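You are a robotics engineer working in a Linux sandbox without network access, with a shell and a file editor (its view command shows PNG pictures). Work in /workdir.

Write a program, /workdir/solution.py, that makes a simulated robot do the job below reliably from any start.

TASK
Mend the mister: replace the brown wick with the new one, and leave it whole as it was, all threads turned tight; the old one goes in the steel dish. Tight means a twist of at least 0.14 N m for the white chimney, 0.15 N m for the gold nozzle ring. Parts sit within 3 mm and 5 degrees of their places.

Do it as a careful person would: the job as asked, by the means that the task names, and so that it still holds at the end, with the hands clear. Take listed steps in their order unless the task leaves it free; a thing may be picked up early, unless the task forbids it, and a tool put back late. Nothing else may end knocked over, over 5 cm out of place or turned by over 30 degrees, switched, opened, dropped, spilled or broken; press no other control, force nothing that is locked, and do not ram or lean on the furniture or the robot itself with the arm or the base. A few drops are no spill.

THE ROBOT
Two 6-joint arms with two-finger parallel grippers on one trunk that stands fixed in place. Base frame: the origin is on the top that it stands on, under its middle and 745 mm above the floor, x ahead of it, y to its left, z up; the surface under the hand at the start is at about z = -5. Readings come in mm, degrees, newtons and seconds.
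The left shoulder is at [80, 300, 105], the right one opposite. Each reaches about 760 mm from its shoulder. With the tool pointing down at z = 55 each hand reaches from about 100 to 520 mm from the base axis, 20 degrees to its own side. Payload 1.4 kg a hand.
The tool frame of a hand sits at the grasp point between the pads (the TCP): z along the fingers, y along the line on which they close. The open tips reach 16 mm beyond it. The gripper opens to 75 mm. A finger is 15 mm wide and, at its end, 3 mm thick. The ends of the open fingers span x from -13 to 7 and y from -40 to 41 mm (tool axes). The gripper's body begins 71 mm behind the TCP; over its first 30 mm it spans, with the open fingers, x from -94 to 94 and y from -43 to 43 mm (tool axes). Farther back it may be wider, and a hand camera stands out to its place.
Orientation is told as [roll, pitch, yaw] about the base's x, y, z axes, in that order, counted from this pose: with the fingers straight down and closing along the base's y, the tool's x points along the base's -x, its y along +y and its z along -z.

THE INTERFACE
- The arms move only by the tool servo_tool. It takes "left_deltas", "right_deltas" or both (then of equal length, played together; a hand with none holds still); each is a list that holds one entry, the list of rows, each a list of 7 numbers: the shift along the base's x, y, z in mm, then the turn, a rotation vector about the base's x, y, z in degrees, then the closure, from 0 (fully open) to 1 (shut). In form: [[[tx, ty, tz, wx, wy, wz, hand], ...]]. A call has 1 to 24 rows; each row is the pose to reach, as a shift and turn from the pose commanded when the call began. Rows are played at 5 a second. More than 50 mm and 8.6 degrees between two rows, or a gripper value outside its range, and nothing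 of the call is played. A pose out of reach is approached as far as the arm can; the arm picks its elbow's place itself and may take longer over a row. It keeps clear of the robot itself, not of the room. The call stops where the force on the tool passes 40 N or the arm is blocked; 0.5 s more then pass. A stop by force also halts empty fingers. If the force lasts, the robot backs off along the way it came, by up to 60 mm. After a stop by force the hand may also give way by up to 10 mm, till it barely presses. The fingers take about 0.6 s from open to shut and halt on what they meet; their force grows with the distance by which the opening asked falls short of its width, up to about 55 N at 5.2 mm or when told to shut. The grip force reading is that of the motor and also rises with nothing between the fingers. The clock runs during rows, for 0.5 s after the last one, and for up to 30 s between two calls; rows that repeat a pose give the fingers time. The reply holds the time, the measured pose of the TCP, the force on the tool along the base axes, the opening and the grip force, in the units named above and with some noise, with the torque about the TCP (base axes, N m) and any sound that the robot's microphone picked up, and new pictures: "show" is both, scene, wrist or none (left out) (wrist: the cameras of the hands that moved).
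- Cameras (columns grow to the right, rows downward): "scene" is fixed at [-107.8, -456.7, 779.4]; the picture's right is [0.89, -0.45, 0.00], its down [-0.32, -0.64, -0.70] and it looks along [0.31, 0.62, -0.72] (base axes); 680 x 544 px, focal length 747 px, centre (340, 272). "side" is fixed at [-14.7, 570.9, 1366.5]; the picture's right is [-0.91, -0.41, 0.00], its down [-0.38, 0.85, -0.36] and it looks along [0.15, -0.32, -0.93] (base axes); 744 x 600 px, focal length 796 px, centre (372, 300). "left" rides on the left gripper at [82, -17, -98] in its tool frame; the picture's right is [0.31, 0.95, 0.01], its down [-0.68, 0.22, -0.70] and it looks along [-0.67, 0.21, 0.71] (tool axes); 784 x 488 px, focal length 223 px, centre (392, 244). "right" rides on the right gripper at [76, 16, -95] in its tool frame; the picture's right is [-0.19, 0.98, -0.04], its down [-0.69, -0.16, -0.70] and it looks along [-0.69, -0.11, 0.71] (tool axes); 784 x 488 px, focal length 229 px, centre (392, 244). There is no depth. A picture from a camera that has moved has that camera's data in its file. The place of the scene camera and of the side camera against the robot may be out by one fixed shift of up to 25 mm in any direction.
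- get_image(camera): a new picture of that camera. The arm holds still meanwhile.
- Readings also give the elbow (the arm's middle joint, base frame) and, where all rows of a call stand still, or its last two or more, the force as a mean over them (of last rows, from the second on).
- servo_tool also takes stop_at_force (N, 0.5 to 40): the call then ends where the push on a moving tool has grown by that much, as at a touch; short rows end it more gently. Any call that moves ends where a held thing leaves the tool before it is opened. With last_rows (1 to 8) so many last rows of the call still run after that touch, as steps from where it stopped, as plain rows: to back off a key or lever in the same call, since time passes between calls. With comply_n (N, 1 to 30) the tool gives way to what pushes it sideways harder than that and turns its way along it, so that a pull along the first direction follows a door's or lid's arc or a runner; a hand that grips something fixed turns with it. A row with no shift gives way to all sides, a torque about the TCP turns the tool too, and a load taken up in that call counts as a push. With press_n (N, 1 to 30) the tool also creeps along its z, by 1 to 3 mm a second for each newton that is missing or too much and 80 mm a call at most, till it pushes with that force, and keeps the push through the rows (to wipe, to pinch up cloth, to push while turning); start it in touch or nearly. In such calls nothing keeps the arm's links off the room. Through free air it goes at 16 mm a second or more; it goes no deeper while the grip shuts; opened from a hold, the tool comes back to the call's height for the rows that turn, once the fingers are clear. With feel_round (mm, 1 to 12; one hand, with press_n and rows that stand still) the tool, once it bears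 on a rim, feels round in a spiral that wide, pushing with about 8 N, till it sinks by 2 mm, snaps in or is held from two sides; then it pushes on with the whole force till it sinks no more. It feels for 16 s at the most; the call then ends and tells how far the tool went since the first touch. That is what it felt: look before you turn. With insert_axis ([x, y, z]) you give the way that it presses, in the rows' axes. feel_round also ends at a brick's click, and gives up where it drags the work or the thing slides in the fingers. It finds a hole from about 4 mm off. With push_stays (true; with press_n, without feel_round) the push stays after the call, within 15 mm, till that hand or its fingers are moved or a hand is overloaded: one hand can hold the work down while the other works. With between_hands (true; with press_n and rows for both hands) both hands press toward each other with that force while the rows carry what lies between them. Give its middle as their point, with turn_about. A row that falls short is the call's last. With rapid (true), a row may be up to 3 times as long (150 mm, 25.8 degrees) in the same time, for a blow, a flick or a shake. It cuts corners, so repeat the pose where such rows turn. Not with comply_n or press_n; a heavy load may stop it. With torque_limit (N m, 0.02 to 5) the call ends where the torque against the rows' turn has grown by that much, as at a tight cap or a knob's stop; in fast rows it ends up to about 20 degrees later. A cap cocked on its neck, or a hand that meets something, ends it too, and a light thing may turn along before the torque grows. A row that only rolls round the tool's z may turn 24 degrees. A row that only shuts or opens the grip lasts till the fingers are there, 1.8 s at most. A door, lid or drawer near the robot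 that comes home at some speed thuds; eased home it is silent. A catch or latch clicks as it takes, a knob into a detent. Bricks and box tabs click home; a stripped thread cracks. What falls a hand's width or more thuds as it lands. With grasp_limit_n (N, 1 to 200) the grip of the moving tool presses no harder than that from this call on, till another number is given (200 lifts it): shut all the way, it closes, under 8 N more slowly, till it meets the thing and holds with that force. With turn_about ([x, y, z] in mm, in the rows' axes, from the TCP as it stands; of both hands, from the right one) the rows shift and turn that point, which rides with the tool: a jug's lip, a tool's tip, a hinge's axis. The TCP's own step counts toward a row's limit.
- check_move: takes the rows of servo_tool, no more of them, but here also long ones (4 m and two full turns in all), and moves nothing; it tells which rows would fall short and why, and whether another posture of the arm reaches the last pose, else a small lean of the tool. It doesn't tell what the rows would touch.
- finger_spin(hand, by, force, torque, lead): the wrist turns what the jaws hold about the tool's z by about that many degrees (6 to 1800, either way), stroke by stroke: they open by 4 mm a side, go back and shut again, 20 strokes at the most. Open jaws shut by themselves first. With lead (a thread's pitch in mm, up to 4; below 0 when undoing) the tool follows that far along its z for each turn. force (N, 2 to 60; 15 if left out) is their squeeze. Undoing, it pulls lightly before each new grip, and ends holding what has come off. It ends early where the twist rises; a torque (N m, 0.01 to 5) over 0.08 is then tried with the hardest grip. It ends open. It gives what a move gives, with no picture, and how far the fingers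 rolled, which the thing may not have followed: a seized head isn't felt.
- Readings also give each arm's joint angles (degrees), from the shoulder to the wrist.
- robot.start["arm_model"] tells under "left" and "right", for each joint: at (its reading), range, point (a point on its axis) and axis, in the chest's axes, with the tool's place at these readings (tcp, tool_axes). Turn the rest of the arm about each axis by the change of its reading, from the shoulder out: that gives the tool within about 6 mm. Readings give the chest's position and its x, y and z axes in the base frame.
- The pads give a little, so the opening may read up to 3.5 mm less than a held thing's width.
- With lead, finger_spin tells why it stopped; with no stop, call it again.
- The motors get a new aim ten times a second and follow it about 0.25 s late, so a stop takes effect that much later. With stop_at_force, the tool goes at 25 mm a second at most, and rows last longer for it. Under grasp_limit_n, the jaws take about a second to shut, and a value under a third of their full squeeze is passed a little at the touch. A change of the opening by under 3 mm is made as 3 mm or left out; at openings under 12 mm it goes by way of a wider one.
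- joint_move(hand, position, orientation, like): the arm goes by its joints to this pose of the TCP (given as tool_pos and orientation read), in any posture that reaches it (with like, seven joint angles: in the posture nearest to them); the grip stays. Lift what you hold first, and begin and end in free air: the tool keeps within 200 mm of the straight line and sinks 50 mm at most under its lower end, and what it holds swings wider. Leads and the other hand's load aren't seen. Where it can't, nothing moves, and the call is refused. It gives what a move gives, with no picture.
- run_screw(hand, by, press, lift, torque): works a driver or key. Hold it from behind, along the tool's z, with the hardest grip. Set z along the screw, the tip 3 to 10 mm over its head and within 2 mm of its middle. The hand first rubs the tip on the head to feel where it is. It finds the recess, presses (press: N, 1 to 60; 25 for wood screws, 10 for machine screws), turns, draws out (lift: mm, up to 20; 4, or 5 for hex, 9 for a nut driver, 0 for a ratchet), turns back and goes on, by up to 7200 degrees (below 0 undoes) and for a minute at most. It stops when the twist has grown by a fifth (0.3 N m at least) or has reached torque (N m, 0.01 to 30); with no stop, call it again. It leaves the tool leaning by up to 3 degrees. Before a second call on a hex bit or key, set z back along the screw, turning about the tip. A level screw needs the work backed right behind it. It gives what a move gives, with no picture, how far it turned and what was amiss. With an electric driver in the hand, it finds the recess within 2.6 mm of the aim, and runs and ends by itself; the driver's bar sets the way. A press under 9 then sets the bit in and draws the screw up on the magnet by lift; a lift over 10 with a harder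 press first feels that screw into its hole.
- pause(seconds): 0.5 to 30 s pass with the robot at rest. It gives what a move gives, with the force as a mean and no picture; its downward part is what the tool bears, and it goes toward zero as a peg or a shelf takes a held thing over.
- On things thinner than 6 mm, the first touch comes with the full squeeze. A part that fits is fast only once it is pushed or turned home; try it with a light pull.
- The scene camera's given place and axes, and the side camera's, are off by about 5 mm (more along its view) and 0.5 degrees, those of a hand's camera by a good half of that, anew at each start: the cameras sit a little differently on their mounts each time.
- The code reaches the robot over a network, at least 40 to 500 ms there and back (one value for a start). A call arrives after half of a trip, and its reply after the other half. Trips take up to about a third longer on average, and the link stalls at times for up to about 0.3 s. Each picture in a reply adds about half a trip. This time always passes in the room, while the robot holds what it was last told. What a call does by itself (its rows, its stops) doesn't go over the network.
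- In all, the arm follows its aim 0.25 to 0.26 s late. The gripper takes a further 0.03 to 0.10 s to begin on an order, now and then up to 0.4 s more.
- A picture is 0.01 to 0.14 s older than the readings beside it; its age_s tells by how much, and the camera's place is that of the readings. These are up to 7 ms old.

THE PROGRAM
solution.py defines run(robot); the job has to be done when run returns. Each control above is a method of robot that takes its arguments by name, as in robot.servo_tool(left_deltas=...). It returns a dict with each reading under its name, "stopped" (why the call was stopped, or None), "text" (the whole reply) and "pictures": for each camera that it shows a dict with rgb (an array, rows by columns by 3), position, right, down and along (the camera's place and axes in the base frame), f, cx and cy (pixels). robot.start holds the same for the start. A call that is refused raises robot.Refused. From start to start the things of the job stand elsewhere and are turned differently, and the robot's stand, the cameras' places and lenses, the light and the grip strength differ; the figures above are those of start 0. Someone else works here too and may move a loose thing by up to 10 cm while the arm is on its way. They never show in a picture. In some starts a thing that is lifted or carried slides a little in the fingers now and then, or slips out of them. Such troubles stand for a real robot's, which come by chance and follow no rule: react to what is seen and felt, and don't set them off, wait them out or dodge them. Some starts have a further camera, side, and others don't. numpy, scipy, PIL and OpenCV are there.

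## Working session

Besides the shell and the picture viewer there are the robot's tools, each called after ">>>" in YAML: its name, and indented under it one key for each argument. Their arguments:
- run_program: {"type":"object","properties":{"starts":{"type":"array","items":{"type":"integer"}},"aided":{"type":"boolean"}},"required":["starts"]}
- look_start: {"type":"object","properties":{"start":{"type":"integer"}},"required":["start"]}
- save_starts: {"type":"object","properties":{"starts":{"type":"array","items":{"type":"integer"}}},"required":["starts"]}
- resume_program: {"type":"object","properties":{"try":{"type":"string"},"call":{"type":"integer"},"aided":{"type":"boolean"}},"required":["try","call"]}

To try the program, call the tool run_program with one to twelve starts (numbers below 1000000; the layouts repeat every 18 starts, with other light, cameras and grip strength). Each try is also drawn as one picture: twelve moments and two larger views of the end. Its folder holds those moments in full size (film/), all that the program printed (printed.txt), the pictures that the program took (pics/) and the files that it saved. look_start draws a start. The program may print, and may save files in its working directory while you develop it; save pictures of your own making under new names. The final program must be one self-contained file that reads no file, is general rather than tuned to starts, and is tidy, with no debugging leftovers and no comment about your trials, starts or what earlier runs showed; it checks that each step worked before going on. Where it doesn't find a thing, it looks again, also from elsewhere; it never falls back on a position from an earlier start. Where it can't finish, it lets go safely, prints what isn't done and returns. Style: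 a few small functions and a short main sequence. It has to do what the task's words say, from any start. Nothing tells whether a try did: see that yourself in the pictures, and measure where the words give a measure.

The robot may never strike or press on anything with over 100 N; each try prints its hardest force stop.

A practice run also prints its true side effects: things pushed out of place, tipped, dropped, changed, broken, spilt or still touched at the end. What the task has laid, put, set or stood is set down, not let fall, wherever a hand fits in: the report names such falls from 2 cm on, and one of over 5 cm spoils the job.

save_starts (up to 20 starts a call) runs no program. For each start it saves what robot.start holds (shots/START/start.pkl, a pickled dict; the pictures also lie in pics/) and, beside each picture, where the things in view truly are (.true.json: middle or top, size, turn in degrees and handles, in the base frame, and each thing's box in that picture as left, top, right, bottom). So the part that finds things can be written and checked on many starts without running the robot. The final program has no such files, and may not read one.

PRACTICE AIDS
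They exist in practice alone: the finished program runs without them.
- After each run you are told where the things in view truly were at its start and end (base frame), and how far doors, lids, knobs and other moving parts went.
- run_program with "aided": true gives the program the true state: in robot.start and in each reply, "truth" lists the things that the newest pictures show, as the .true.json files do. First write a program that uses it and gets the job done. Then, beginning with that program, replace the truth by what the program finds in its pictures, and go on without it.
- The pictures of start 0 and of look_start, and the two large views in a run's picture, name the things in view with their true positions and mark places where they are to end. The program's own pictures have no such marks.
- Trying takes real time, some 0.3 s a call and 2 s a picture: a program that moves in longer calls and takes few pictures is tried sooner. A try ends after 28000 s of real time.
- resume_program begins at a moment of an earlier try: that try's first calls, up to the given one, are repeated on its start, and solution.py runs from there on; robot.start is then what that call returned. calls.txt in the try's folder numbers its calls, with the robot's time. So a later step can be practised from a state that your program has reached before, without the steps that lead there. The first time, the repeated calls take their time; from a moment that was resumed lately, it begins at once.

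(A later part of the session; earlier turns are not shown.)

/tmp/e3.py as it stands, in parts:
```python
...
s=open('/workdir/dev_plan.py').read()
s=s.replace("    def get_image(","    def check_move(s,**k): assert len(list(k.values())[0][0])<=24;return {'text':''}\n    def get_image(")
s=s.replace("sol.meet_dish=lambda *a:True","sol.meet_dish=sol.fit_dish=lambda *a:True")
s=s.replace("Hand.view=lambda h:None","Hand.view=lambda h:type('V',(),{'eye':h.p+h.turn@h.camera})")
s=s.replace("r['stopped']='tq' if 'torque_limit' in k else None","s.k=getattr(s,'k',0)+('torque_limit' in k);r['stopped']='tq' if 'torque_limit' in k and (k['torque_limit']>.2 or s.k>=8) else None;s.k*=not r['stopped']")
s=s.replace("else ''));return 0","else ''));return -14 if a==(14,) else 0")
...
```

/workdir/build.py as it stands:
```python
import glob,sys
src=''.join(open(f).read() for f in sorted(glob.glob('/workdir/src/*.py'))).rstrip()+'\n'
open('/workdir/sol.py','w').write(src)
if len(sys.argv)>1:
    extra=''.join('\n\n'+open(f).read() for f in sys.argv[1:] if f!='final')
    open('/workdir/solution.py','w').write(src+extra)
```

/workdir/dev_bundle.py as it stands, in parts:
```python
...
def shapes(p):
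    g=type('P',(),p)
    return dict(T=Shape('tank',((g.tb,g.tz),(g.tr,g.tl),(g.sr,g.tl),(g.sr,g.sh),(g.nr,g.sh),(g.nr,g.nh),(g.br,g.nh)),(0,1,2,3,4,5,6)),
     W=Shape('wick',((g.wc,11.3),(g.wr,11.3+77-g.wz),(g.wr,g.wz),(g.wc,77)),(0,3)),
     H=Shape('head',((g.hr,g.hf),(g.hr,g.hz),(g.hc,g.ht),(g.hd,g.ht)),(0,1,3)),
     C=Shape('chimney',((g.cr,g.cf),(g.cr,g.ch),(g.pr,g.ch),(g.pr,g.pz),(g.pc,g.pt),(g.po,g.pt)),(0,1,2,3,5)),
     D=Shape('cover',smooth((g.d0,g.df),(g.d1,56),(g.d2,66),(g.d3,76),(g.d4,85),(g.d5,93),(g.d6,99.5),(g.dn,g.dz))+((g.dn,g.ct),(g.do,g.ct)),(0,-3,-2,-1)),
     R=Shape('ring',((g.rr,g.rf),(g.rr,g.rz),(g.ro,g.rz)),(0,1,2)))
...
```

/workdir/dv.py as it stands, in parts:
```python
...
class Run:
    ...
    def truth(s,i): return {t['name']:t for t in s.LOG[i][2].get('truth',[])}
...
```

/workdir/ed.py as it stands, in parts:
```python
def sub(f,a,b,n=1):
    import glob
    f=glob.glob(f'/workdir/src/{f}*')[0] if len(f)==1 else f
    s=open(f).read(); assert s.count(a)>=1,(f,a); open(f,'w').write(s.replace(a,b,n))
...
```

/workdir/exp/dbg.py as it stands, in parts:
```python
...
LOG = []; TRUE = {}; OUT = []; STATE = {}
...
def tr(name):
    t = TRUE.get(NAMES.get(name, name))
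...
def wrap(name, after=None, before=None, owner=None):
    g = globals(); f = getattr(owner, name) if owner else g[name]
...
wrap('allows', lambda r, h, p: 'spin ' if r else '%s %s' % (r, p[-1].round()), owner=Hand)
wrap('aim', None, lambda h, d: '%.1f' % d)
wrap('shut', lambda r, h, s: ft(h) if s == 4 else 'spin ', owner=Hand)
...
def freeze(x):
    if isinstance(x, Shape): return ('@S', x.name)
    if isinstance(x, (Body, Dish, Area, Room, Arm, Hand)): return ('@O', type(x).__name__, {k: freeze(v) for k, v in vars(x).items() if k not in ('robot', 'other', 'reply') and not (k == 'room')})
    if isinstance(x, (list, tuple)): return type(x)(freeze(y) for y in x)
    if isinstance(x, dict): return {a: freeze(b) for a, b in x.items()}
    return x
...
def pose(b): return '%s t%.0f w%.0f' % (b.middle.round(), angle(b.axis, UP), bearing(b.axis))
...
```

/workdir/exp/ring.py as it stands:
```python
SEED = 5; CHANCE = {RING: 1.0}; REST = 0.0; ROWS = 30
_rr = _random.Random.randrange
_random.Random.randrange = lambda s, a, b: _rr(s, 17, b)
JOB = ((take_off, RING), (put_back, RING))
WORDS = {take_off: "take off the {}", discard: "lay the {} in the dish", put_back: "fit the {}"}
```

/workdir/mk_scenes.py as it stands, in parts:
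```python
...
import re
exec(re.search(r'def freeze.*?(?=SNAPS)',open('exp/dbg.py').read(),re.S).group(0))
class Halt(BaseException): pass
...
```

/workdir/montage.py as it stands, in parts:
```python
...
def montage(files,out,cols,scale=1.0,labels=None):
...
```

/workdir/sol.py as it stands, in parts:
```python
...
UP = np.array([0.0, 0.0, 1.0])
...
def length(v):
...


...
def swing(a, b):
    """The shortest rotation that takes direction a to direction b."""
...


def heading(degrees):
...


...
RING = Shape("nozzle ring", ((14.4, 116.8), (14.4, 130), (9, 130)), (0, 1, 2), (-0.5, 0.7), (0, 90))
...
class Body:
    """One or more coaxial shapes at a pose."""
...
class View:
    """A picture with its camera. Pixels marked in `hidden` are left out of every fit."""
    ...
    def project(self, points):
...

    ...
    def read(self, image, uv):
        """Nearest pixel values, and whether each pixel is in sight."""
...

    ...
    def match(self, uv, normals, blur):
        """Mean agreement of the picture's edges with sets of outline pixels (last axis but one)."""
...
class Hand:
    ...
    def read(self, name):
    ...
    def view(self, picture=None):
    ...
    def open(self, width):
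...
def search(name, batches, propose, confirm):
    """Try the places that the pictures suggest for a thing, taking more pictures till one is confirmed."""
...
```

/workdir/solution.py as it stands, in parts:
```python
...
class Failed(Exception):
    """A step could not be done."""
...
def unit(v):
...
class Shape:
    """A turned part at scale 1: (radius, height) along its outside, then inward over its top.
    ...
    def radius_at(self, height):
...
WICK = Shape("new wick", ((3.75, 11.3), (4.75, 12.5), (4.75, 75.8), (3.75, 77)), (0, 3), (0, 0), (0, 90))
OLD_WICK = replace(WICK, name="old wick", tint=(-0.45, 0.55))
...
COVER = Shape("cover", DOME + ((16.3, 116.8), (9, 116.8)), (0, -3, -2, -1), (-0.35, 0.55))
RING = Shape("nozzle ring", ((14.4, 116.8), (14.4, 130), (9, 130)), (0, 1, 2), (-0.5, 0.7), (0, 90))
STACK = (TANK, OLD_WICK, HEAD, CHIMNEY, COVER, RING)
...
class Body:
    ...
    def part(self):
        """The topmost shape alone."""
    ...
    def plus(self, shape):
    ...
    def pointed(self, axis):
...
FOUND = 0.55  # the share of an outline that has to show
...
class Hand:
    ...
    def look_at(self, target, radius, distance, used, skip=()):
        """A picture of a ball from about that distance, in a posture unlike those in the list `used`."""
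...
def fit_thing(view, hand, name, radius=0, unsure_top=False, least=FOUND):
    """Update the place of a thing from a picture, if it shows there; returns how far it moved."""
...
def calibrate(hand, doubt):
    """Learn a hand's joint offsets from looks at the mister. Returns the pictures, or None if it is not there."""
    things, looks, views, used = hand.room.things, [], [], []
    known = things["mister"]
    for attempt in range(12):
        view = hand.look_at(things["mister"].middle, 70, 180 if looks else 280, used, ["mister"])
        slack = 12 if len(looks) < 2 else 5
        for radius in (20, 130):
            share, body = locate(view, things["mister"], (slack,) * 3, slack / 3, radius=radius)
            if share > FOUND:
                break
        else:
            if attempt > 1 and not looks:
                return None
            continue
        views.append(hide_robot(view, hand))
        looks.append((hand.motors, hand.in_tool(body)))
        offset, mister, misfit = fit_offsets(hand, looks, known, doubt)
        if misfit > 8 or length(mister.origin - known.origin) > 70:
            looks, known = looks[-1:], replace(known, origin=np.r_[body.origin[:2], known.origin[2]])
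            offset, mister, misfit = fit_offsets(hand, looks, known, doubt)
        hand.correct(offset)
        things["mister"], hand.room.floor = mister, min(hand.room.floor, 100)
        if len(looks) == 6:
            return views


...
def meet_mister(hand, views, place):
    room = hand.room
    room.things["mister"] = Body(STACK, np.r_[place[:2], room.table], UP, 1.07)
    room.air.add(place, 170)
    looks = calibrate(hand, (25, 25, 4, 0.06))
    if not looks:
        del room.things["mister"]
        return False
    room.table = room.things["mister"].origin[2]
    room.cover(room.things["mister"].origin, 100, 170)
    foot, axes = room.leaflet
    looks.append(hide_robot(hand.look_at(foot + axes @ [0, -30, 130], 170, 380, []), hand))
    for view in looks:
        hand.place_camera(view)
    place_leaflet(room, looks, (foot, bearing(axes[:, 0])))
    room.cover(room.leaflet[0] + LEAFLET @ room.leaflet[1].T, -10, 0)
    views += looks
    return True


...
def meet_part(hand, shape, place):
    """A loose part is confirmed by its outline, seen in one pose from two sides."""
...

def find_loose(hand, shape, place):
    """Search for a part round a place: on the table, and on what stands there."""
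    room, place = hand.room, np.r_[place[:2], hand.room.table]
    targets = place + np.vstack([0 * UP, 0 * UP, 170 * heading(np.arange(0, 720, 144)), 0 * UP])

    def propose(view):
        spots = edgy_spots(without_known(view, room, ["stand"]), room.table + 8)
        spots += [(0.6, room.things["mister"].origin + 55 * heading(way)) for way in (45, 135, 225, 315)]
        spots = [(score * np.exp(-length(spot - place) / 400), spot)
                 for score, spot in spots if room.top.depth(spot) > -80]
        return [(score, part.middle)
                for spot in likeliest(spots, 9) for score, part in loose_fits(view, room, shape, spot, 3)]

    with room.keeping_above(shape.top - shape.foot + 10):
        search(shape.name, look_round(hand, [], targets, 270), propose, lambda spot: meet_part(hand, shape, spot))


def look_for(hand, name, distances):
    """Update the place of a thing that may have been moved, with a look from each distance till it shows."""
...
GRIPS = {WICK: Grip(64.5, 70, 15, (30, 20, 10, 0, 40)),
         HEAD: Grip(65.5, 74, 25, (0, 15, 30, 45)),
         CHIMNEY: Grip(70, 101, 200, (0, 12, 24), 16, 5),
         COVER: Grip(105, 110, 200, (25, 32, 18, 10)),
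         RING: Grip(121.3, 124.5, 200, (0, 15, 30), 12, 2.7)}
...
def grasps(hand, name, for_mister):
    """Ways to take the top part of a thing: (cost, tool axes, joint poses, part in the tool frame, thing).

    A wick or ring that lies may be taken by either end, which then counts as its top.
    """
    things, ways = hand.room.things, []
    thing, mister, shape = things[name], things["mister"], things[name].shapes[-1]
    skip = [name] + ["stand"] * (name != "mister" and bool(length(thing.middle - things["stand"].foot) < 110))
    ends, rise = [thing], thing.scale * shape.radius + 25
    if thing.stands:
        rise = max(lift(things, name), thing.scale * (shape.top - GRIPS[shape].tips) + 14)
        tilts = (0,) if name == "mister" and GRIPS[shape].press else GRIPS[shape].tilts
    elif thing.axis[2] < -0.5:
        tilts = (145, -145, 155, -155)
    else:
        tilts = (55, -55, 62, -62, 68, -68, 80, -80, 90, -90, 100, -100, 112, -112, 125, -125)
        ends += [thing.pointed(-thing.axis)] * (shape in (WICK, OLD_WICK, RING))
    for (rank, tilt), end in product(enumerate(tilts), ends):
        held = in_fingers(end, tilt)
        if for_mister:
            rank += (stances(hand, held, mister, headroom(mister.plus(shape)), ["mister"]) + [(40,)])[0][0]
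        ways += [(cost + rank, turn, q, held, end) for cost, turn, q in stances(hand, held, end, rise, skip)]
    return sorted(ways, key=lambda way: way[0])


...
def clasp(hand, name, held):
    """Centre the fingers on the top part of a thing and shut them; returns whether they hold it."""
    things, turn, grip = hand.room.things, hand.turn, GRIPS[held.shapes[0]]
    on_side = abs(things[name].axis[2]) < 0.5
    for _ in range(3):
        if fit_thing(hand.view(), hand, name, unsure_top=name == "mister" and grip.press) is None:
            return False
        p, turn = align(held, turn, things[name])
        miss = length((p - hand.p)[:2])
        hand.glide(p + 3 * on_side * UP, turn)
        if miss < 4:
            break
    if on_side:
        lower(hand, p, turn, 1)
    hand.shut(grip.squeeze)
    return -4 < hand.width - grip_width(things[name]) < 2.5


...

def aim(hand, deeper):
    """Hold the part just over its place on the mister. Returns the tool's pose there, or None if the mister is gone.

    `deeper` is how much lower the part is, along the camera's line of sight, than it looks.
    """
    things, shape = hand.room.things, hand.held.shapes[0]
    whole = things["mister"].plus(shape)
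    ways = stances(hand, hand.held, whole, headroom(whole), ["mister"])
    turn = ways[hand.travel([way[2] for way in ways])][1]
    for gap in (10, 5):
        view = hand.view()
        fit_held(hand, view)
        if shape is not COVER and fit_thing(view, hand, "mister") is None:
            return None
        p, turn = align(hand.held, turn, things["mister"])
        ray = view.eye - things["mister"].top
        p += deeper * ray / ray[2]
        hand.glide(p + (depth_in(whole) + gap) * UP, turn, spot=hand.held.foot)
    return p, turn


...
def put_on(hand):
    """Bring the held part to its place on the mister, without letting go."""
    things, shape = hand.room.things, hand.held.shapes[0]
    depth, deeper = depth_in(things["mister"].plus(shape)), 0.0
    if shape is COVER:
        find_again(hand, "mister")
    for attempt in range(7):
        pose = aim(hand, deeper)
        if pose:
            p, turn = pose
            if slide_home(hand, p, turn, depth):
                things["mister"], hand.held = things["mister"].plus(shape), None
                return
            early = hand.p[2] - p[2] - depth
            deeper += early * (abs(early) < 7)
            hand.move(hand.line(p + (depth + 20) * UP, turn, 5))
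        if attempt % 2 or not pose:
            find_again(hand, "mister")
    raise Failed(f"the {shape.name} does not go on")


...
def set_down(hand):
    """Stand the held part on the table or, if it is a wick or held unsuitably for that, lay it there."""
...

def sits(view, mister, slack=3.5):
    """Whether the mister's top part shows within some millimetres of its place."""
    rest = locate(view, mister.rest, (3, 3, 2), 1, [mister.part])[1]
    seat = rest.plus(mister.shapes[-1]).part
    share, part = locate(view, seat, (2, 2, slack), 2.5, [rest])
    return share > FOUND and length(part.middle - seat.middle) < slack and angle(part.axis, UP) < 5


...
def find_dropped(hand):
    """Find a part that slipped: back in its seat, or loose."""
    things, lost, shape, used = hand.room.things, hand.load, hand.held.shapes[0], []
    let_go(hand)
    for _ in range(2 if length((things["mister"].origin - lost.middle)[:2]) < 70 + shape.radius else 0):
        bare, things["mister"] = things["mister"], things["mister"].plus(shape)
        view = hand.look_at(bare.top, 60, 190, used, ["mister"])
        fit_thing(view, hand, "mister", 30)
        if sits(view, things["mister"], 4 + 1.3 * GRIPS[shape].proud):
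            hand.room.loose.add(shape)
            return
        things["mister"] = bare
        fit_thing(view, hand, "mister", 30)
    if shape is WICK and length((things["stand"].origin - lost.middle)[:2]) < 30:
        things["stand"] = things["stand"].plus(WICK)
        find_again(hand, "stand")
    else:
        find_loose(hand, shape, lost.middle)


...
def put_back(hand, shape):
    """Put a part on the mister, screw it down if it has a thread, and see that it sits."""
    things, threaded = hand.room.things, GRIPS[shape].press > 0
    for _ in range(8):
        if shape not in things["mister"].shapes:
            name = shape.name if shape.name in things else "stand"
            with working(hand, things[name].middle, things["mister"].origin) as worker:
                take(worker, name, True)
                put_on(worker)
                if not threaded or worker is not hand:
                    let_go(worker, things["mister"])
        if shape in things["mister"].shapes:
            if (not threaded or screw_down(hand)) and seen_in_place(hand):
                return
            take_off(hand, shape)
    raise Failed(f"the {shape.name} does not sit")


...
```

```bash
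cd /workdir; for s in 3 6; do echo == $s; awk '/FORCED/{p=1} p' runs/049_start$s/dbg.txt | grep -v "loose_fits\| spin \|fit_offsets" | sed 's/  */ /g' | cut -c1-170 | head -24; done; for s in 1 2 4 7; do echo == $s; awk '/FORCED/{p=1} p' runs/049_start$s/dbg.txt | grep "FORCED\|meet_part\|reach_for\|fit_held\|lower\|aim\|sits\|lay_handy" | sed 's/  */ /g' | cut -c1-170 | head -14; done
```

```text
== 3
 108 231 FORCED nozzle ring 13 21
 108 231 find_dropped SLIP nozzle ring at [290.4 248.9 94.7]
 119 257 meet_part True [316. 268. 17.] t90 w-150 T[325. 266. 15.] t90 y-61.0
 119 257 put_back nozzle ring ==========
 119 257 survey False 
 120 258 survey False 
 121 261 survey False 
 123 268 call_in right
 146 316 ! None | right hand out of reach, approached as far as the arm can: row 17 (row 17: joint 4 at its end (1 is at the shoulder); short by 23.0 mm and 6.0 degrees)
 167 357 give_up FAILED ne 1990, in put_back
 with working(hand, things[name].middle, things["mister"].origin) as worker:
 ~~~~~~~^^^^^^^^^^^^^^^^^^^^^^^^^^^^^^^^^^^^^^^^^^^^^^^^^^^^
 return next(self.gen)
 File "solution.py", line 1923, in working
 worker = hand_for(hand, *places)
 File "solution.py", line 1916, in hand_for
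 return call_in(hand.other)
 File "solution.py", line 2060, in w
 r = f(*a, **k)
 File "solution.py", line 1160, in call_in
 raise Failed(f"the {hand.side} hand does not see the mister")
<run_path>.Failed: the right hand does not see the mister

== 6
 110 275 FORCED nozzle ring 10 21
 110 275 find_dropped SLIP nozzle ring at [210.2 61.9 179.9]
 115 281 fit_thing mister r30 0.69 moved 2.2 at [151.2 43.2 29.7] T[152. 42. 27.] t0 y-130.0
 115 281 sits nozzle ring True [0.84, 0.56] off [ 1.2 -0.1 -4.6] lean 1.7
 115 281 survey False 
 119 285 fit_thing mister r0 0.70 moved 1.9 at [152.3 44.6 29.1] T[152. 42. 27.] t0 y-130.0
 121 289 reach_for q [68. 9. 91. 80. 90. 17.] tilt 0 gap 93
 122 289 fit_thing mister r0 0.83 moved 1.6 at [151.3 44. 30.1] T[152. 42. 27.] t0 y-130.0
 129 299 clasp False F[-0.2 1.1 0.1] Tz-0.02 w16.6 miss [-0.1 -1.9 -0.2]
 135 305 fit_thing mister r0 0.71 moved 1.4 at [152.3 44.9 29.6] T[152. 42. 27.] t0 y-130.0
 137 308 reach_for q [67. 9. 91. 80. 90. 17.] tilt 0 gap 94
 138 308 fit_thing mister r0 0.84 moved 1.1 at [151.9 43.9 29.8] T[152. 42. 27.] t0 y-130.0
 142 315 clasp False F[-0.6 1.1 0.6] Tz-0.02 w16.6 miss [ 0.3 -0.5 -0.6]
 148 321 fit_thing mister r0 0.71 moved 0.9 at [152.5 43.7 29.2] T[152. 42. 27.] t0 y-130.0
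 151 326 reach_for q [67. 10. 90. 81. 90. 18.] tilt 0 gap 94
 152 326 fit_thing mister r0 0.85 moved 1.1 at [152.9 44.4 29.9] T[152. 42. 27.] t0 y-130.0
 156 332 clasp False F[ 1.1 -2.3 0.1] Tz-0.01 w16.6 miss [-0. 0.1 -0.2]
 158 335 give_up FAILED Traceback (most recent call last):
 File "solution.py", line 2026, in run
 step(hand, shape)
 ~~~~^^^^^^^^^^^^^
 File "solution.py", line 2060, in w
 r = f(*a, **k)
 File "solution.py", line 1958, in take_off
== 1
 113 270 FORCED nozzle ring 19 26
 127 305 meet_part True [418. 212. 5.] t0 w0 T[417. 213. 4.] t180 y-12.0
 133 319 reach_for q [ 14. 20. 103. 42. 96. 23.] tilt 15 gap 50
 142 330 aim 0.0
 145 335 fit_held nozzle ring [0.79, 0.85] tool [-0.9 0.5 12.8] ax [-15.5 -0.3] world [299.6 313.7 171.2] T[294. 314. 171.] t179 y-12.0
 148 338 fit_held nozzle ring [0.85, 0.85] tool [-1.1 0.4 13. ] ax [-15.5 -0.7] world [299.1 312.9 159.9] T[293. 313. 160.] t179 y-12.0
 160 353 lower 10.4(1.1)+0 8.2(1.3)+1 4.7(1.0)+0 3.5(0.6)+1 0.6(1.9)+2 0.3(1.5)+5 -0.2(1.5)+9 0.2(1.6)+3
 168 362 reach_for q [-4. 3. 95. 82. 90. 6.] tilt 0 gap 76
 257 524 sits nozzle ring False [0.76, 0.81] off [ 3.2 -1.1 2.9] lean 0.4
 260 529 sits nozzle ring True [0.83, 0.9] off [1.7 0.6 0.5] lean 1.8
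== 2
 123 286 FORCED nozzle ring 17 30
 134 310 meet_part True [220. 61. 8.] t0 w0 T[225. 59. 3.] t0 y133.0
 144 326 reach_for q [ 55. 17. 109. 54. 90. 5.] tilt 0 gap 40
 150 334 aim 0.0
 153 339 fit_held nozzle ring [0.94, 0.98] tool [ 0.7 0.2 12.4] ax [-1.3 -0.1] world [335.2 169.7 154.3] T[337. 164. 154.] t1 y151.0
 157 344 fit_held nozzle ring [0.99, 0.99] tool [ 1.8 -0. 11.2] ax [-2.6 -0. ] world [333.7 169. 147.3] T[337. 164. 145.] t2 y152.0
 167 358 lower 10.8(1.0)+2 8.1(0.9)+0 7.4(1.1)+0 5.3(0.5)+1 3.0(0.8)-0 1.1(0.6)+2 0.3(0.6)+5 -0.2(0.8)+7 -0.0(0.7)+6
 246 516 sits nozzle ring True [0.86, 0.8] off [ 2. -0.1 1.4] lean 2.4
== 4
 110 245 FORCED nozzle ring 20 25
 121 274 meet_part True [266. -39. 5.] t0 w0 T[271. -38. 5.] t0 y178.0
 127 281 reach_for q [53. 26. 96. 58. 90. -7.] tilt 0 gap 33
 131 285 aim 0.0
 134 290 fit_held nozzle ring [0.94, 1.0] tool [ 0.3 -0.1 11.6] ax [-2. -0.2] world [134.8 -49.8 163. ] T[139. -51. 163.] t0 y-173.0
 139 295 fit_held nozzle ring [0.95, 0.94] tool [ 0.7 -0.1 11. ] ax [-2.7 -0.4] world [133.1 -48.5 155.3] T[137. -49. 155.] t2 y-173.0
 148 306 lower 10.1(0.6)-0 8.0(0.6)+0 5.5(0.4)+1 2.4(0.8)+3 0.1(1.1)+1 -1.6(0.7)+7 -1.2(1.0)+0
 218 428 sits nozzle ring True [0.85, 0.85] off [ 0.7 -0.1 1.6] lean 2.5
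== 7
 113 239 FORCED nozzle ring 10 11
 124 259 meet_part True [464. 256. 10.] t0 w0 T[467. 246. 6.] t0 y71.0
 131 268 reach_for q [ 5. 42. 70. 68. 90. 14.] tilt 0 gap 43
 140 277 aim 0.0
 143 281 fit_held nozzle ring [0.94, 0.92] tool [ 2.4 0. 14.7] ax [-2. 0.2] world [343.9 337.1 162.1] T[349. 330. 161.] t1 y71.0
 146 284 fit_held nozzle ring [0.94, 0.95] tool [ 2.8 -0. 14.2] ax [-2.8 0.2] world [342.9 337.5 153.2] T[349. 330. 152.] t2 y71.0
 156 295 lower 11.0(0.5)+0 8.6(0.4)+1 7.1(0.6)+2 5.1(0.4)+2 1.6(0.9)+1 -0.3(0.7)-0 -1.0(0.5)+7 -0.1(0.4)-3
 223 403 sits nozzle ring True [0.83, 0.97] off [-0.3 0.8 -2.4] lean 1.1
```

```bash
cd /workdir && awk '/call_in/{p=1} p' runs/049_start3/dbg.txt | grep "fit_offsets\|allows" | sed 's/  */ /g' | cut -c1-190 | head -14; python3 - <<'E'
import glob
from PIL import Image,ImageDraw
F=sorted(glob.glob('runs/049_start3/pics/1*_right.png'))[:11]+sorted(glob.glob('runs/049_start3/film/*'))[-1:]
M=Image.new('RGB',(1280,600))
for i,f in enumerate(F):
    im=Image.open(f).convert('RGB').resize((320,200),Image.LANCZOS).point(lambda x:min(255,int(x*1.3))); ImageDraw.Draw(im).text((2,2),f.split('/')[-1][:5],fill='red'); M.paste(im,(i%4*320,i//4*200))
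M.save('m1.png')
E
```

```text
 128 277 fit_offsets 1 0.81 off [ 0.8 -0.1 -0.4 -0.5 0.8 -0.3] at [202.8 145.3 34.9] s 1.131 misfit 0.0 T[202. 157. 32.] t0 y-68.0 s 1.133
 131 285 fit_offsets 2 0.86 off [ 1.2 -0.2 -0. -1.2 1.9 2.5] at [208.4 148.7 34.4] s 1.131 misfit 0.5 T[202. 157. 32.] t0 y-68.0 s 1.133
 134 292 fit_offsets 3 0.80 off [ 1.1 -0.5 1.5 -2.6 1.5 1.6] at [207.4 150.7 30.7] s 1.130 misfit 0.9 T[202. 157. 32.] t0 y-68.0 s 1.133
 138 304 fit_offsets 4 0.82 off [ 1. 0.7 0.4 -2.7 1.1 1.8] at [208.5 156.2 29. ] s 1.128 misfit 1.6 T[202. 157. 32.] t0 y-68.0 s 1.133
 141 307 fit_offsets 5 0.87 off [ 0.9 0.9 -0. -2.6 0.9 1.6] at [208. 158.1 29.5] s 1.128 misfit 1.5 T[202. 157. 32.] t0 y-68.0 s 1.133
 144 311 fit_offsets 6 0.73 off [ 1.2 1.4 -0.7 -2.7 0.7 1.2] at [205. 162. 30.9] s 1.127 misfit 9.0 T[202. 157. 32.] t0 y-68.0 s 1.133
 144 311 fit_offsets 1 0.73 off [ 0.5 0.6 -0.8 -2.4 0.5 -0.4] at [202.1 157. 37. ] s 1.131 misfit 0.1 T[202. 157. 32.] t0 y-68.0 s 1.133
 151 321 fit_offsets 2 0.80 off [ 0.7 1.3 -1.3 -3.5 -1.9 -6. ] at [204. 154.5 33.8] s 1.129 misfit 2.2 T[202. 157. 32.] t0 y-68.0 s 1.133
 154 328 fit_offsets 3 0.83 off [ 1. 0.8 2. -5.5 0.1 -0.7] at [203.6 163.1 25.1] s 1.130 misfit 7.2 T[202. 157. 32.] t0 y-68.0 s 1.133
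 157 332 fit_offsets 4 0.85 off [ 1.4 1. 0.4 -3.8 0.7 0.6] at [205. 162.8 29.5] s 1.131 misfit 8.7 T[202. 157. 32.] t0 y-68.0 s 1.133
 157 332 fit_offsets 1 0.85 off [ 0.4 -0.5 -0.8 0.3 0.3 -0.8] at [211.1 158. 33.2] s 1.131 misfit 0.0 T[202. 157. 32.] t0 y-68.0 s 1.133
 160 337 fit_offsets 2 0.80 off [ 0.9 0.9 -0.1 -3.1 2.3 0.8] at [217.8 159.9 31.6] s 1.131 misfit 0.3 T[202. 157. 32.] t0 y-68.0 s 1.133
 164 351 fit_offsets 3 0.83 off [ 0.6 1.3 -0.3 -2.9 1.1 0.9] at [214.4 160.4 28.9] s 1.131 misfit 2.1 T[202. 157. 32.] t0 y-68.0 s 1.133
 167 357 fit_offsets 4 0.89 off [ 0.7 1.6 -0.3 -3. 1.5 1.2] at [215.2 160.5 27. ] s 1.130 misfit 2.6 T[202. 157. 32.] t0 y-68.0 s 1.133
```

View /workdir/m1.png

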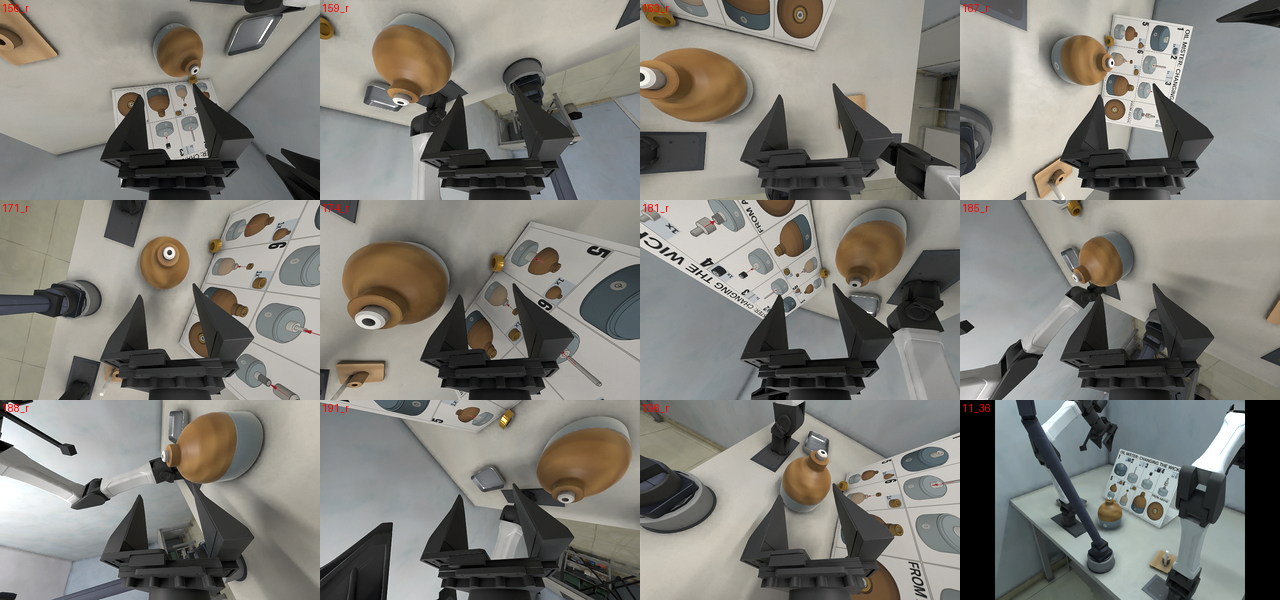

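```bash
cd /workdir
cat > dev_ringdata.py <<'E'
from dv import *
import glob
D=[]
for d in sorted(sum([glob.glob(f'/workdir/runs/{a}*') for a in sys.argv[2:]],[])):
    try: r=Run(d)
    except Exception as e: continue
    seen={}
    for f in r.FITS:
        sh,b=f[7]
        if len(b.shapes)==1 and b.shapes[0].name=='nozzle ring' and sh>0.65:
            t=r.truth(f[0]).get('gold nozzle ring')
            if t and length(b.middle-t['centre'])<22 and t['centre'][2]<30 and abs(abs(b.axis[2])-abs(np.cos(np.radians(t['tilt']))))<0.25 and sh>seen.get(f[0],(0,))[0]: seen[f[0]]=(sh,b,t)
    for i,(sh,b,t) in seen.items():
        F=[f for f in r.FITS if f[0]==i]; c=dict(list(r.LOG[i][2]['pictures'].values())[0])
        D.append((d.split('/')[-1],i,c,F[0][1],F[0][2],F[0][3],(b.origin,b.axis,b.scale),t))
pickle.dump(D,open(sys.argv[1],'wb')); print(len(D),{k:sum(round(x[-1]['tilt']/90)==k for x in D) for k in (0,1,2)})
E
python3 dev_ringdata.py ring1.pkl 049 044 040 038 031 025 024 023
cat > dev_ring.py <<'E'
from dv import *
def load(*fs):
    for f in fs:
        for run,i,c,eye,axes,hid,b,t in pickle.load(open(f,'rb')):
            v=View(dict(c,rgb=cv2.imdecode(c['png'],1))); v.eye,v.axes,v.hidden=eye,axes,cv2.imdecode(hid,0)
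            yield run,i,v,Body((RING,),*b),t
if __name__=='__main__':
    ims=[];lab=[];n=0
    for run,i,v,b,t in load(*sys.argv[1:]):
        n+=1
        if t['tilt']<45 and n%7: continue
        c=v.project(b.middle);R=1.5*16*v.f/((b.middle-v.eye)@v.axes[2])
        ims.append(Image.fromarray(np.uint8(np.clip(v.rgb*1.4,0,255))).resize((150,150),Image.LANCZOS,box=tuple(np.clip(np.r_[c-R,c+R],0,[784,488]*2))));lab.append('%s t%d'%(run[:3]+run[9:],t['tilt']))
    montage(ims[:27],'m1.png',9,1,lab[:27])
E
python3 dev_ring.py ring1.pkl
```

```text
74 {0: 65, 1: 3, 2: 6}
```

View /workdir/m1.png

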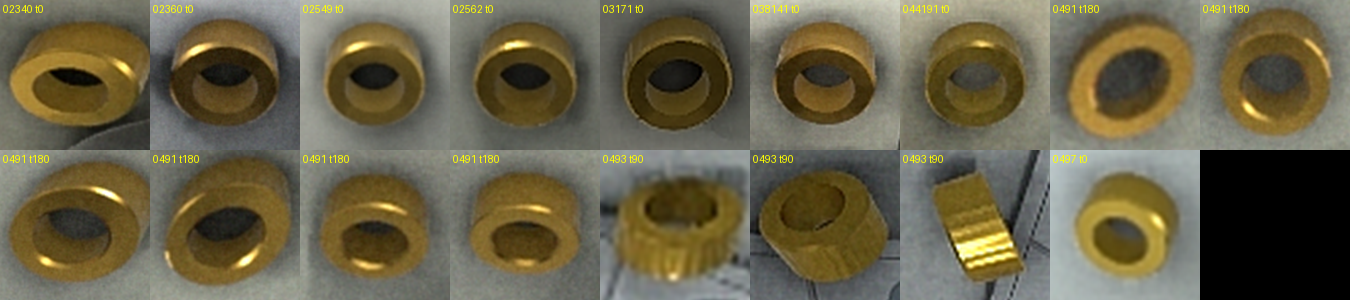

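```bash
cd /workdir && cat > t21.py <<'E'
from dev_ring import *
def glints(view, ring):
    face = ring.top if ring.axis @ (view.eye - ring.middle) > 0 else ring.foot
    spokes = ring.scale * heading(np.arange(0, 380, 10)) @ swing(UP, ring.axis).T
    uv = view.project(face + spokes[:, None] * np.arange(5.5, 18, 0.5)[:, None])
    tone = cv2.blur(cv2.remap(view.tone.mean(2), np.float32(uv), None, cv2.INTER_CUBIC), (1, 3))[1:-1]
    ridge = tone[:, 4:-4] - np.maximum(tone[:, :-8], tone[:, 8:])
    ridge *= view.read(view.hidden, uv)[1][1:-1,4:-4]
    return ridge[:, :8].max(1), ridge[:, 10:].max(1)
rows={0:[],1:[],2:[]}
for run,i,v,b,t in load(*sys.argv[1:]):
    a,o=glints(v,b); k=o.argmax()
    rows[round(t['tilt']/90)].append('%d/%d/%d'%(100*o.max(),100*np.roll(a,20-k)[:5].max(),100*a.max()))
for k in rows: print(k,' '.join(sorted(rows[k],key=lambda s:int(s.split('/')[0]))))
E
python3 t21.py ring1.pkl
```

```text
0 4/2/5 4/3/5 5/4/7 5/3/6 5/3/12 7/10/13 7/5/17 9/4/13 10/4/26 10/5/12 11/4/15 11/6/10 14/7/18 14/8/9 15/4/16 17/7/16 18/11/11 18/7/8 18/10/21 19/-1/3 21/-2/5 21/0/7 22/3/5 23/5/13 23/12/12 23/2/4 24/10/34 24/21/30 25/2/12 26/5/21 26/9/16 32/9/25 33/4/7 34/9/13 35/7/18 36/8/17 37/8/33 37/7/20 37/3/14 37/0/3 38/-3/5 39/5/15 42/11/39 42/6/21 43/5/15 45/8/25 47/4/12 48/6/17 49/4/8 51/2/6 53/8/32 54/7/31 55/4/14 57/7/24 61/3/14 62/3/15 63/6/16 64/5/15 66/6/12 69/9/21 74/3/15 79/4/13 85/2/15 85/2/13 92/0/13
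1 2/0/14 9/0/4 19/7/7
2 4/3/14 34/58/58 37/83/83 48/26/26 62/47/47 76/61/61
```

```bash
cd /workdir; python3 - <<'E'
import glob,re,collections
A=collections.defaultdict(list);B=collections.defaultdict(list)
for f in sorted(glob.glob('runs/0[2-4]*/dbg.txt')):
    last=-99
    for l in open(f):
        m=re.match(r'\s*(\d+)',l)
        if 'SLIP' in l: last=int(m[1])
        s=re.search(r'sits (.*) (True|False) \[(.*), (.*)\] off',l)
        if s: (A if int(m[1])-last<10 else B)[s[1],s[2]].append(float(s[4]))
for k in sorted(A): print('slip',k,sorted(A[k]))
import numpy as np
for k in sorted(B): print('fit',k,len(B[k]),np.percentile(B[k],[0,5,25,50]).round(2))
E
```

```text
slip ('chimney', 'False') [0.16, 0.2, 0.22, 0.23, 0.25, 0.26, 0.28, 0.29]
slip ('chimney', 'True') [0.88, 0.92, 0.93, 0.94]
slip ('cover', 'False') [0.44, 0.53]
slip ('cover', 'True') [0.83, 0.85, 0.85]
slip ('mist head', 'False') [0.43, 0.51, 0.53, 0.55]
slip ('new wick', 'False') [0.42, 0.48, 0.48, 0.49, 0.53, 0.59]
slip ('nozzle ring', 'True') [0.56]
fit ('chimney', 'True') 32 [0.81 0.83 0.88 0.92]
fit ('cover', 'False') 2 [0.7  0.7  0.72 0.73]
fit ('cover', 'True') 32 [0.72 0.73 0.78 0.81]
fit ('mist head', 'False') 1 [0.95 0.95 0.95 0.95]
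fit ('mist head', 'True') 33 [0.78 0.89 0.92 0.95]
fit ('new wick', 'True') 34 [0.59 0.71 0.85 0.92]
fit ('nozzle ring', 'False') 3 [0.75 0.75 0.76 0.77]
fit ('nozzle ring', 'True') 36 [0.76 0.77 0.82 0.88]
```

```bash
cd /workdir && cat ed.py | head -12; python3 - <<'E'
from ed import sub
sub('b','''RING = Shape("nozzle ring", ((14.4, 116.8), (14.4, 130), (9, 130)), (0, 1, 2), (-0.5, 0.7), (0, 90))''',
'''RING = Shape("nozzle ring", ((9.3, 116.8), (14.4, 116.8), (14.4, 130), (9, 130)), (0, 1, 2, 3), (-0.5, 0.7), (0, 90))''')
sub('f','''        if len(looks) == 6:
''','''        if len(looks) >= min(6, 14 - attempt):
''')
sub('f','''def find_loose(hand, shape, place):''','''def ring_vote(view, ring):
    """1 if the ring shows the face that it should, -1 if the other, 0 if the picture does not tell.

    Only the underside has a bevel round the hole, which glints across from a glint on the outer edge.
    """
    facing = ring.axis @ unit(view.eye - ring.middle)
    spokes = ring.scale * heading(np.arange(0, 380, 10)) @ swing(UP, ring.axis).T
    uv = view.project((ring.top if facing > 0 else ring.foot) + spokes[:, None] * np.arange(5.5, 18, 0.5)[:, None])
    tone = cv2.blur(cv2.remap(view.tone.mean(2), np.float32(uv), None, cv2.INTER_CUBIC), (1, 3))[1:-1]
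    glints = tone[:, 4:-4] - np.maximum(tone[:, :-8], tone[:, 8:])
    inner, outer = glints[:, :8].max(1), glints[:, 10:].max(1)
    if abs(facing) < 0.3 or outer.max() < 0.28 or not view.read(view.hidden, uv)[1].all():
        return 0
    underside = np.roll(inner, 20 - outer.argmax())[:5].max() > 0.4 * outer.max()
    return -1 if underside == (facing > 0) else 1


def orient_ring(hand):
    """See which way round the loose ring lies."""
    things, name, used, votes = hand.room.things, RING.name, [], 0
    while abs(votes) < 2 and len(used) < 10:
        view = hand.look_at(things[name].middle, 30, 125, used, [name])
        if fit_thing(view, hand, name, 20) is not None:
            votes += ring_vote(view, things[name])
    if votes < 0:
        things[name] = things[name].pointed(-things[name].axis)


def find_loose(hand, shape, place):''')
sub('f','''propose, lambda spot: meet_part(hand, shape, spot))
''','''propose, lambda spot: meet_part(hand, shape, spot))
        if shape is RING:
            orient_ring(hand)
''')
sub('g','''    A wick or ring that lies may be''','''    A wick that lies may be''')
sub('g','''(shape in (WICK, OLD_WICK, RING))''','''(shape in (WICK, OLD_WICK))''')
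sub('g','''    on_side = abs(things[name].axis[2]) < 0.5
''','''    lies = not things[name].stands
''')
sub('g','''3 * on_side * UP''','''3 * lies * UP''')
sub('g','''    if on_side:''','''    if lies:''')
sub('g','''def aim(hand, deeper):''','''def aim(hand, deeper, aside):''')
sub('g','''than it looks.
''','''than it looks; `aside` shifts the aim.
''')
sub('g','''p += deeper * ray / ray[2]''','''p += deeper * ray / ray[2] + aside''')
sub('g','''on the mister, without letting go."""''','''on the mister, without letting go; returns whether it went on."""''')
sub('g','''pose = aim(hand, deeper)''','''pose = aim(hand, deeper, 2.5 * (attempt > 2) * heading(90 * attempt))''')
sub('g','''things["mister"].plus(shape), None
                return
''','''things["mister"].plus(shape), None
                return True
''')
sub('g','''    raise Failed(f"the {shape.name} does not go on")''','''    return False''')
sub('g','''                put_on(worker)
                if not threaded''','''                if not put_on(worker):
                    set_down(worker)
                elif not threaded''')
sub('g','''def sits(view, mister, slack=3.5):''','''def sits(view, mister, slack=3.5, least=FOUND):''')
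sub('g','''    return share > FOUND and length(part.middle - seat''','''    return share > least and length(part.middle - seat''')
sub('g','''4 + 1.3 * GRIPS[shape].proud):''','''4 + 1.3 * GRIPS[shape].proud, 0.66):''')
s=open('exp/dbg.py').read()
s=s.replace("wrap('aim', None, lambda h, d: '%.1f' % d)","wrap('aim', None, lambda h, d, a: '%.1f %s' % (d, a))\nwrap('ring_vote', lambda r, v, b: '%d facing %.2f d %.0f' % (r, b.axis @ unit(v.eye - b.middle), length(v.eye - b.middle)))\nwrap('orient_ring', lambda r, h: '%s %s' % (pose(h.room.things[RING.name]), tr(RING.name)))")
s=s.replace("if isinstance(x, (list, tuple)): return type(x)(freeze","if isinstance(x, (list, tuple, set)): return type(x)(freeze")
open('exp/dbg.py','w').write(s)
E
cat > exp/flip.py <<'E'
# mirror test: the vote is inverted, so the ring has to end upside down
_vote = ring_vote
def ring_vote(v, b): return -_vote(v, b)
def refind(h, s): find_loose(h, s, h.room.things.pop(s.name).middle)
JOB = ((take_off, RING), (refind, RING), (put_back, RING))
WORDS = {take_off: "take off the {}", refind: "find the {}", put_back: "fit the {}"}
E
python3 build.py exp/dbg.py exp/flip.py && python3 -c "
import solution as s
print(s.RING.drums, s.RING.radius_at(121.3), s.RING.radius_at(117))"
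```

```text
def sub(f,a,b,n=1):
    import glob
    f=glob.glob(f'/workdir/src/{f}*')[0] if len(f)==1 else f
    s=open(f).read(); assert s.count(a)>=1,(f,a); open(f,'w').write(s.replace(a,b,n))
def between(f,a,b,new):
    import glob
    f=glob.glob(f'/workdir/src/{f}*')[0] if len(f)==1 else f
    s=open(f).read(); i=s.index(a); j=s.index(b,i+1) if b else len(s); open(f,'w').write(s[:i]+new+s[j:])
[[  9.3  14.4  14.4   9. ]
 [116.8 116.8 130.  130. ]] 14.4 14.4
```

>>> run_program:
  starts: [1,2,4,5,8,9]
  aided: true

```text
start 1: the program ran to its end; ended at 790 s after 417 calls; force stops 0; side effects: none; picture: runs/050_start1/film.png
truly, at the start (base frame, mm): mister tank middle [295.0, 314.0, 31.0], turned -177.0 degrees; new wick middle [-22.0, 198.0, 44.0], turned 163.0 degrees; wooden cover middle [295.0, 314.0, 89.0], turned -178.0 degrees; white chimney middle [295.0, 314.0, 97.0], turned -177.0 degrees; gold nozzle ring middle [295.0, 314.0, 138.0], turned -177.0 degrees; mist dish top [574.0, 295.0, 0.0], turned -151.0 degrees; mister leaflet middle [351.0, -59.0, 129.0], turned -151.0 degrees; steel dish middle [574.0, 295.0, 7.0], turned -151.0 degrees
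truly, at the end (base frame, mm): mister tank middle [294.0, 314.0, 31.0], turned -177.0 degrees; new wick middle [-22.0, 198.0, 44.0], turned 163.0 degrees; wooden cover middle [294.0, 314.0, 89.0], turned -178.0 degrees; white chimney middle [294.0, 314.0, 97.0], turned -177.0 degrees; gold nozzle ring middle [294.0, 314.0, 138.0], turned -120.0 degrees; mist dish top [574.0, 295.0, 0.0], turned -151.0 degrees; mister leaflet middle [351.0, -59.0, 129.0], turned -151.0 degrees; steel dish middle [574.0, 295.0, 7.0], turned -151.0 degrees
[]  417   790 END cpu 137 pics 63

start 2: the program ran to its end; ended at 1162 s after 593 calls; force stops 0; side effects: none; picture: runs/050_start2/film.png
truly, at the start (base frame, mm): mister tank middle [339.0, 163.0, 28.0], turned -130.0 degrees; new wick middle [207.0, 206.0, 39.0], turned -117.0 degrees; wooden cover middle [339.0, 163.0, 80.0], turned -130.0 degrees; white chimney middle [339.0, 163.0, 88.0], turned -130.0 degrees; gold nozzle ring middle [339.0, 163.0, 125.0], turned -130.0 degrees; mist dish top [746.0, 62.0, 0.0], turned 162.0 degrees; mister leaflet middle [459.0, -159.0, 129.0], turned 175.0 degrees; wick stand middle [180.0, 214.0, 12.0], turned -143.0 degrees; steel dish middle [746.0, 62.0, 7.0], turned 162.0 degrees
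truly, at the end (base frame, mm): mister tank middle [338.0, 162.0, 28.0], turned -131.0 degrees; new wick middle [207.0, 206.0, 39.0], turned -117.0 degrees; wooden cover middle [337.0, 162.0, 80.0], turned -131.0 degrees; white chimney middle [338.0, 162.0, 88.0], turned -131.0 degrees; gold nozzle ring middle [338.0, 162.0, 125.0], turned -69.0 degrees; mist dish top [746.0, 62.0, 0.0], turned 162.0 degrees; mister leaflet middle [459.0, -159.0, 129.0], turned 175.0 degrees; wick stand middle [180.0, 214.0, 12.0], turned -143.0 degrees
[]  593  1162 END cpu 208 pics 96

start 4: the program ran to its end; ended at 1099 s after 651 calls; force stops 0; side effects: none; picture: runs/050_start4/film.png
truly, at the start (base frame, mm): mister tank middle [140.0, -49.0, 30.0], turned -86.0 degrees; new wick middle [213.0, -210.0, 43.0], turned -36.0 degrees; wooden cover middle [140.0, -49.0, 86.0], turned -86.0 degrees; white chimney middle [140.0, -49.0, 93.0], turned -86.0 degrees; gold nozzle ring middle [140.0, -49.0, 132.0], turned -86.0 degrees; mist dish top [184.0, 400.0, 2.0], turned -99.0 degrees; mister leaflet middle [487.0, 91.0, 130.0], turned -101.0 degrees; wick stand middle [198.0, -227.0, 15.0], turned -95.0 degrees; steel dish middle [184.0, 400.0, 8.0], turned -99.0 degrees
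truly, at the end (base frame, mm): mister tank middle [140.0, -49.0, 30.0], turned -88.0 degrees; new wick middle [213.0, -210.0, 43.0], turned -36.0 degrees; wooden cover middle [140.0, -48.0, 86.0], turned -89.0 degrees; white chimney middle [140.0, -49.0, 93.0], turned -88.0 degrees; gold nozzle ring middle [140.0, -49.0, 132.0], turned -37.0 degrees; mist dish top [184.0, 400.0, 2.0], turned -99.0 degrees; mister leaflet middle [487.0, 91.0, 130.0], turned -101.0 degrees; steel dish middle [184.0, 400.0, 8.0], turned -99.0 degrees; wick stand middle [198.0, -227.0, 15.0], turned -95.0 degrees
[]  651  1099 END cpu 201 pics 106

start 5: the program ran to its end; ended at 954 s after 443 calls; force stops 0; side effects: none; picture: runs/050_start5/film.png
truly, at the start (base frame, mm): mister tank middle [375.0, 241.0, 31.0], turned 149.0 degrees; new wick middle [162.0, 167.0, 43.0], turned -164.0 degrees; wooden cover middle [375.0, 241.0, 84.0], turned 149.0 degrees; white chimney middle [375.0, 241.0, 91.0], turned 149.0 degrees; gold nozzle ring middle [375.0, 241.0, 129.0], turned 149.0 degrees; mist dish top [735.0, 180.0, 4.0], turned 171.0 degrees; mister leaflet middle [454.0, -116.0, 133.0], turned 174.0 degrees; wick stand middle [150.0, 150.0, 16.0], turned -160.0 degrees; steel dish middle [735.0, 180.0, 11.0], turned 171.0 degrees
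truly, at the end (base frame, mm): mister tank middle [375.0, 241.0, 31.0], turned 149.0 degrees; new wick middle [162.0, 167.0, 43.0], turned -164.0 degrees; wooden cover middle [374.0, 241.0, 84.0], turned 148.0 degrees; white chimney middle [375.0, 241.0, 91.0], turned 149.0 degrees; gold nozzle ring middle [375.0, 241.0, 129.0], turned 112.0 degrees; mist dish top [735.0, 180.0, 4.0], turned 171.0 degrees; mister leaflet middle [454.0, -116.0, 133.0], turned 174.0 degrees; wick stand middle [150.0, 150.0, 16.0], turned -160.0 degrees
[]  443   954 END cpu 156 pics 73

start 8: the program ran to its end; ended at 833 s after 424 calls; force stops 0; side effects: none; picture: runs/050_start8/film.png
truly, at the start (base frame, mm): mister tank middle [112.0, 81.0, 28.0], turned -130.0 degrees; new wick middle [-39.0, -88.0, 39.0], turned 15.0 degrees; wooden cover middle [112.0, 81.0, 81.0], turned -130.0 degrees; white chimney middle [112.0, 81.0, 88.0], turned -130.0 degrees; gold nozzle ring middle [112.0, 81.0, 126.0], turned -130.0 degrees; mist dish top [211.0, 494.0, 0.0], turned -133.0 degrees; steel dish middle [211.0, 494.0, 7.0], turned -133.0 degrees; mister leaflet middle [314.0, 3.0, 129.0], turned -117.0 degrees; wick stand middle [-43.0, -111.0, 12.0], turned -106.0 degrees
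truly, at the end (base frame, mm): mister tank middle [110.0, 82.0, 28.0], turned -131.0 degrees; new wick middle [-39.0, -88.0, 39.0], turned 15.0 degrees; wooden cover middle [110.0, 83.0, 81.0], turned -131.0 degrees; white chimney middle [110.0, 82.0, 88.0], turned -131.0 degrees; gold nozzle ring middle [110.0, 82.0, 126.0], turned -95.0 degrees; mist dish top [211.0, 494.0, 0.0], turned -133.0 degrees; mister leaflet middle [314.0, 3.0, 129.0], turned -117.0 degrees; wick stand middle [-43.0, -111.0, 12.0], turned -106.0 degrees; steel dish middle [211.0, 494.0, 7.0], turned -133.0 degrees
[]  424   833 END cpu 123 pics 63

start 9: the program ran to its end; ended at 655 s after 355 calls; force stops 0; side effects: none; picture: runs/050_start9/film.png
truly, at the start (base frame, mm): mister tank middle [186.0, 173.0, 27.0], turned -41.0 degrees; new wick middle [103.0, -129.0, 40.0], turned -66.0 degrees; wooden cover middle [186.0, 173.0, 85.0], turned -41.0 degrees; white chimney middle [186.0, 173.0, 93.0], turned -41.0 degrees; gold nozzle ring middle [186.0, 173.0, 134.0], turned -41.0 degrees; mist dish top [214.0, 432.0, -3.0], turned -144.0 degrees; mister leaflet middle [485.0, 108.0, 125.0], turned -116.0 degrees; steel dish middle [214.0, 432.0, 4.0], turned -144.0 degrees; wick stand middle [121.0, -152.0, 10.0], turned -100.0 degrees
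truly, at the end (base frame, mm): mister tank middle [185.0, 173.0, 27.0], turned -42.0 degrees; new wick middle [103.0, -129.0, 40.0], turned -66.0 degrees; wooden cover middle [185.0, 173.0, 85.0], turned -42.0 degrees; white chimney middle [185.0, 173.0, 93.0], turned -42.0 degrees; gold nozzle ring middle [185.0, 173.0, 134.0], turned 110.0 degrees; mist dish top [214.0, 432.0, -3.0], turned -144.0 degrees; mister leaflet middle [485.0, 108.0, 125.0], turned -116.0 degrees; wick stand middle [121.0, -152.0, 10.0], turned -100.0 degrees; steel dish middle [214.0, 432.0, 4.0], turned -144.0 degrees
[]  355   655 END cpu 138 pics 57
```

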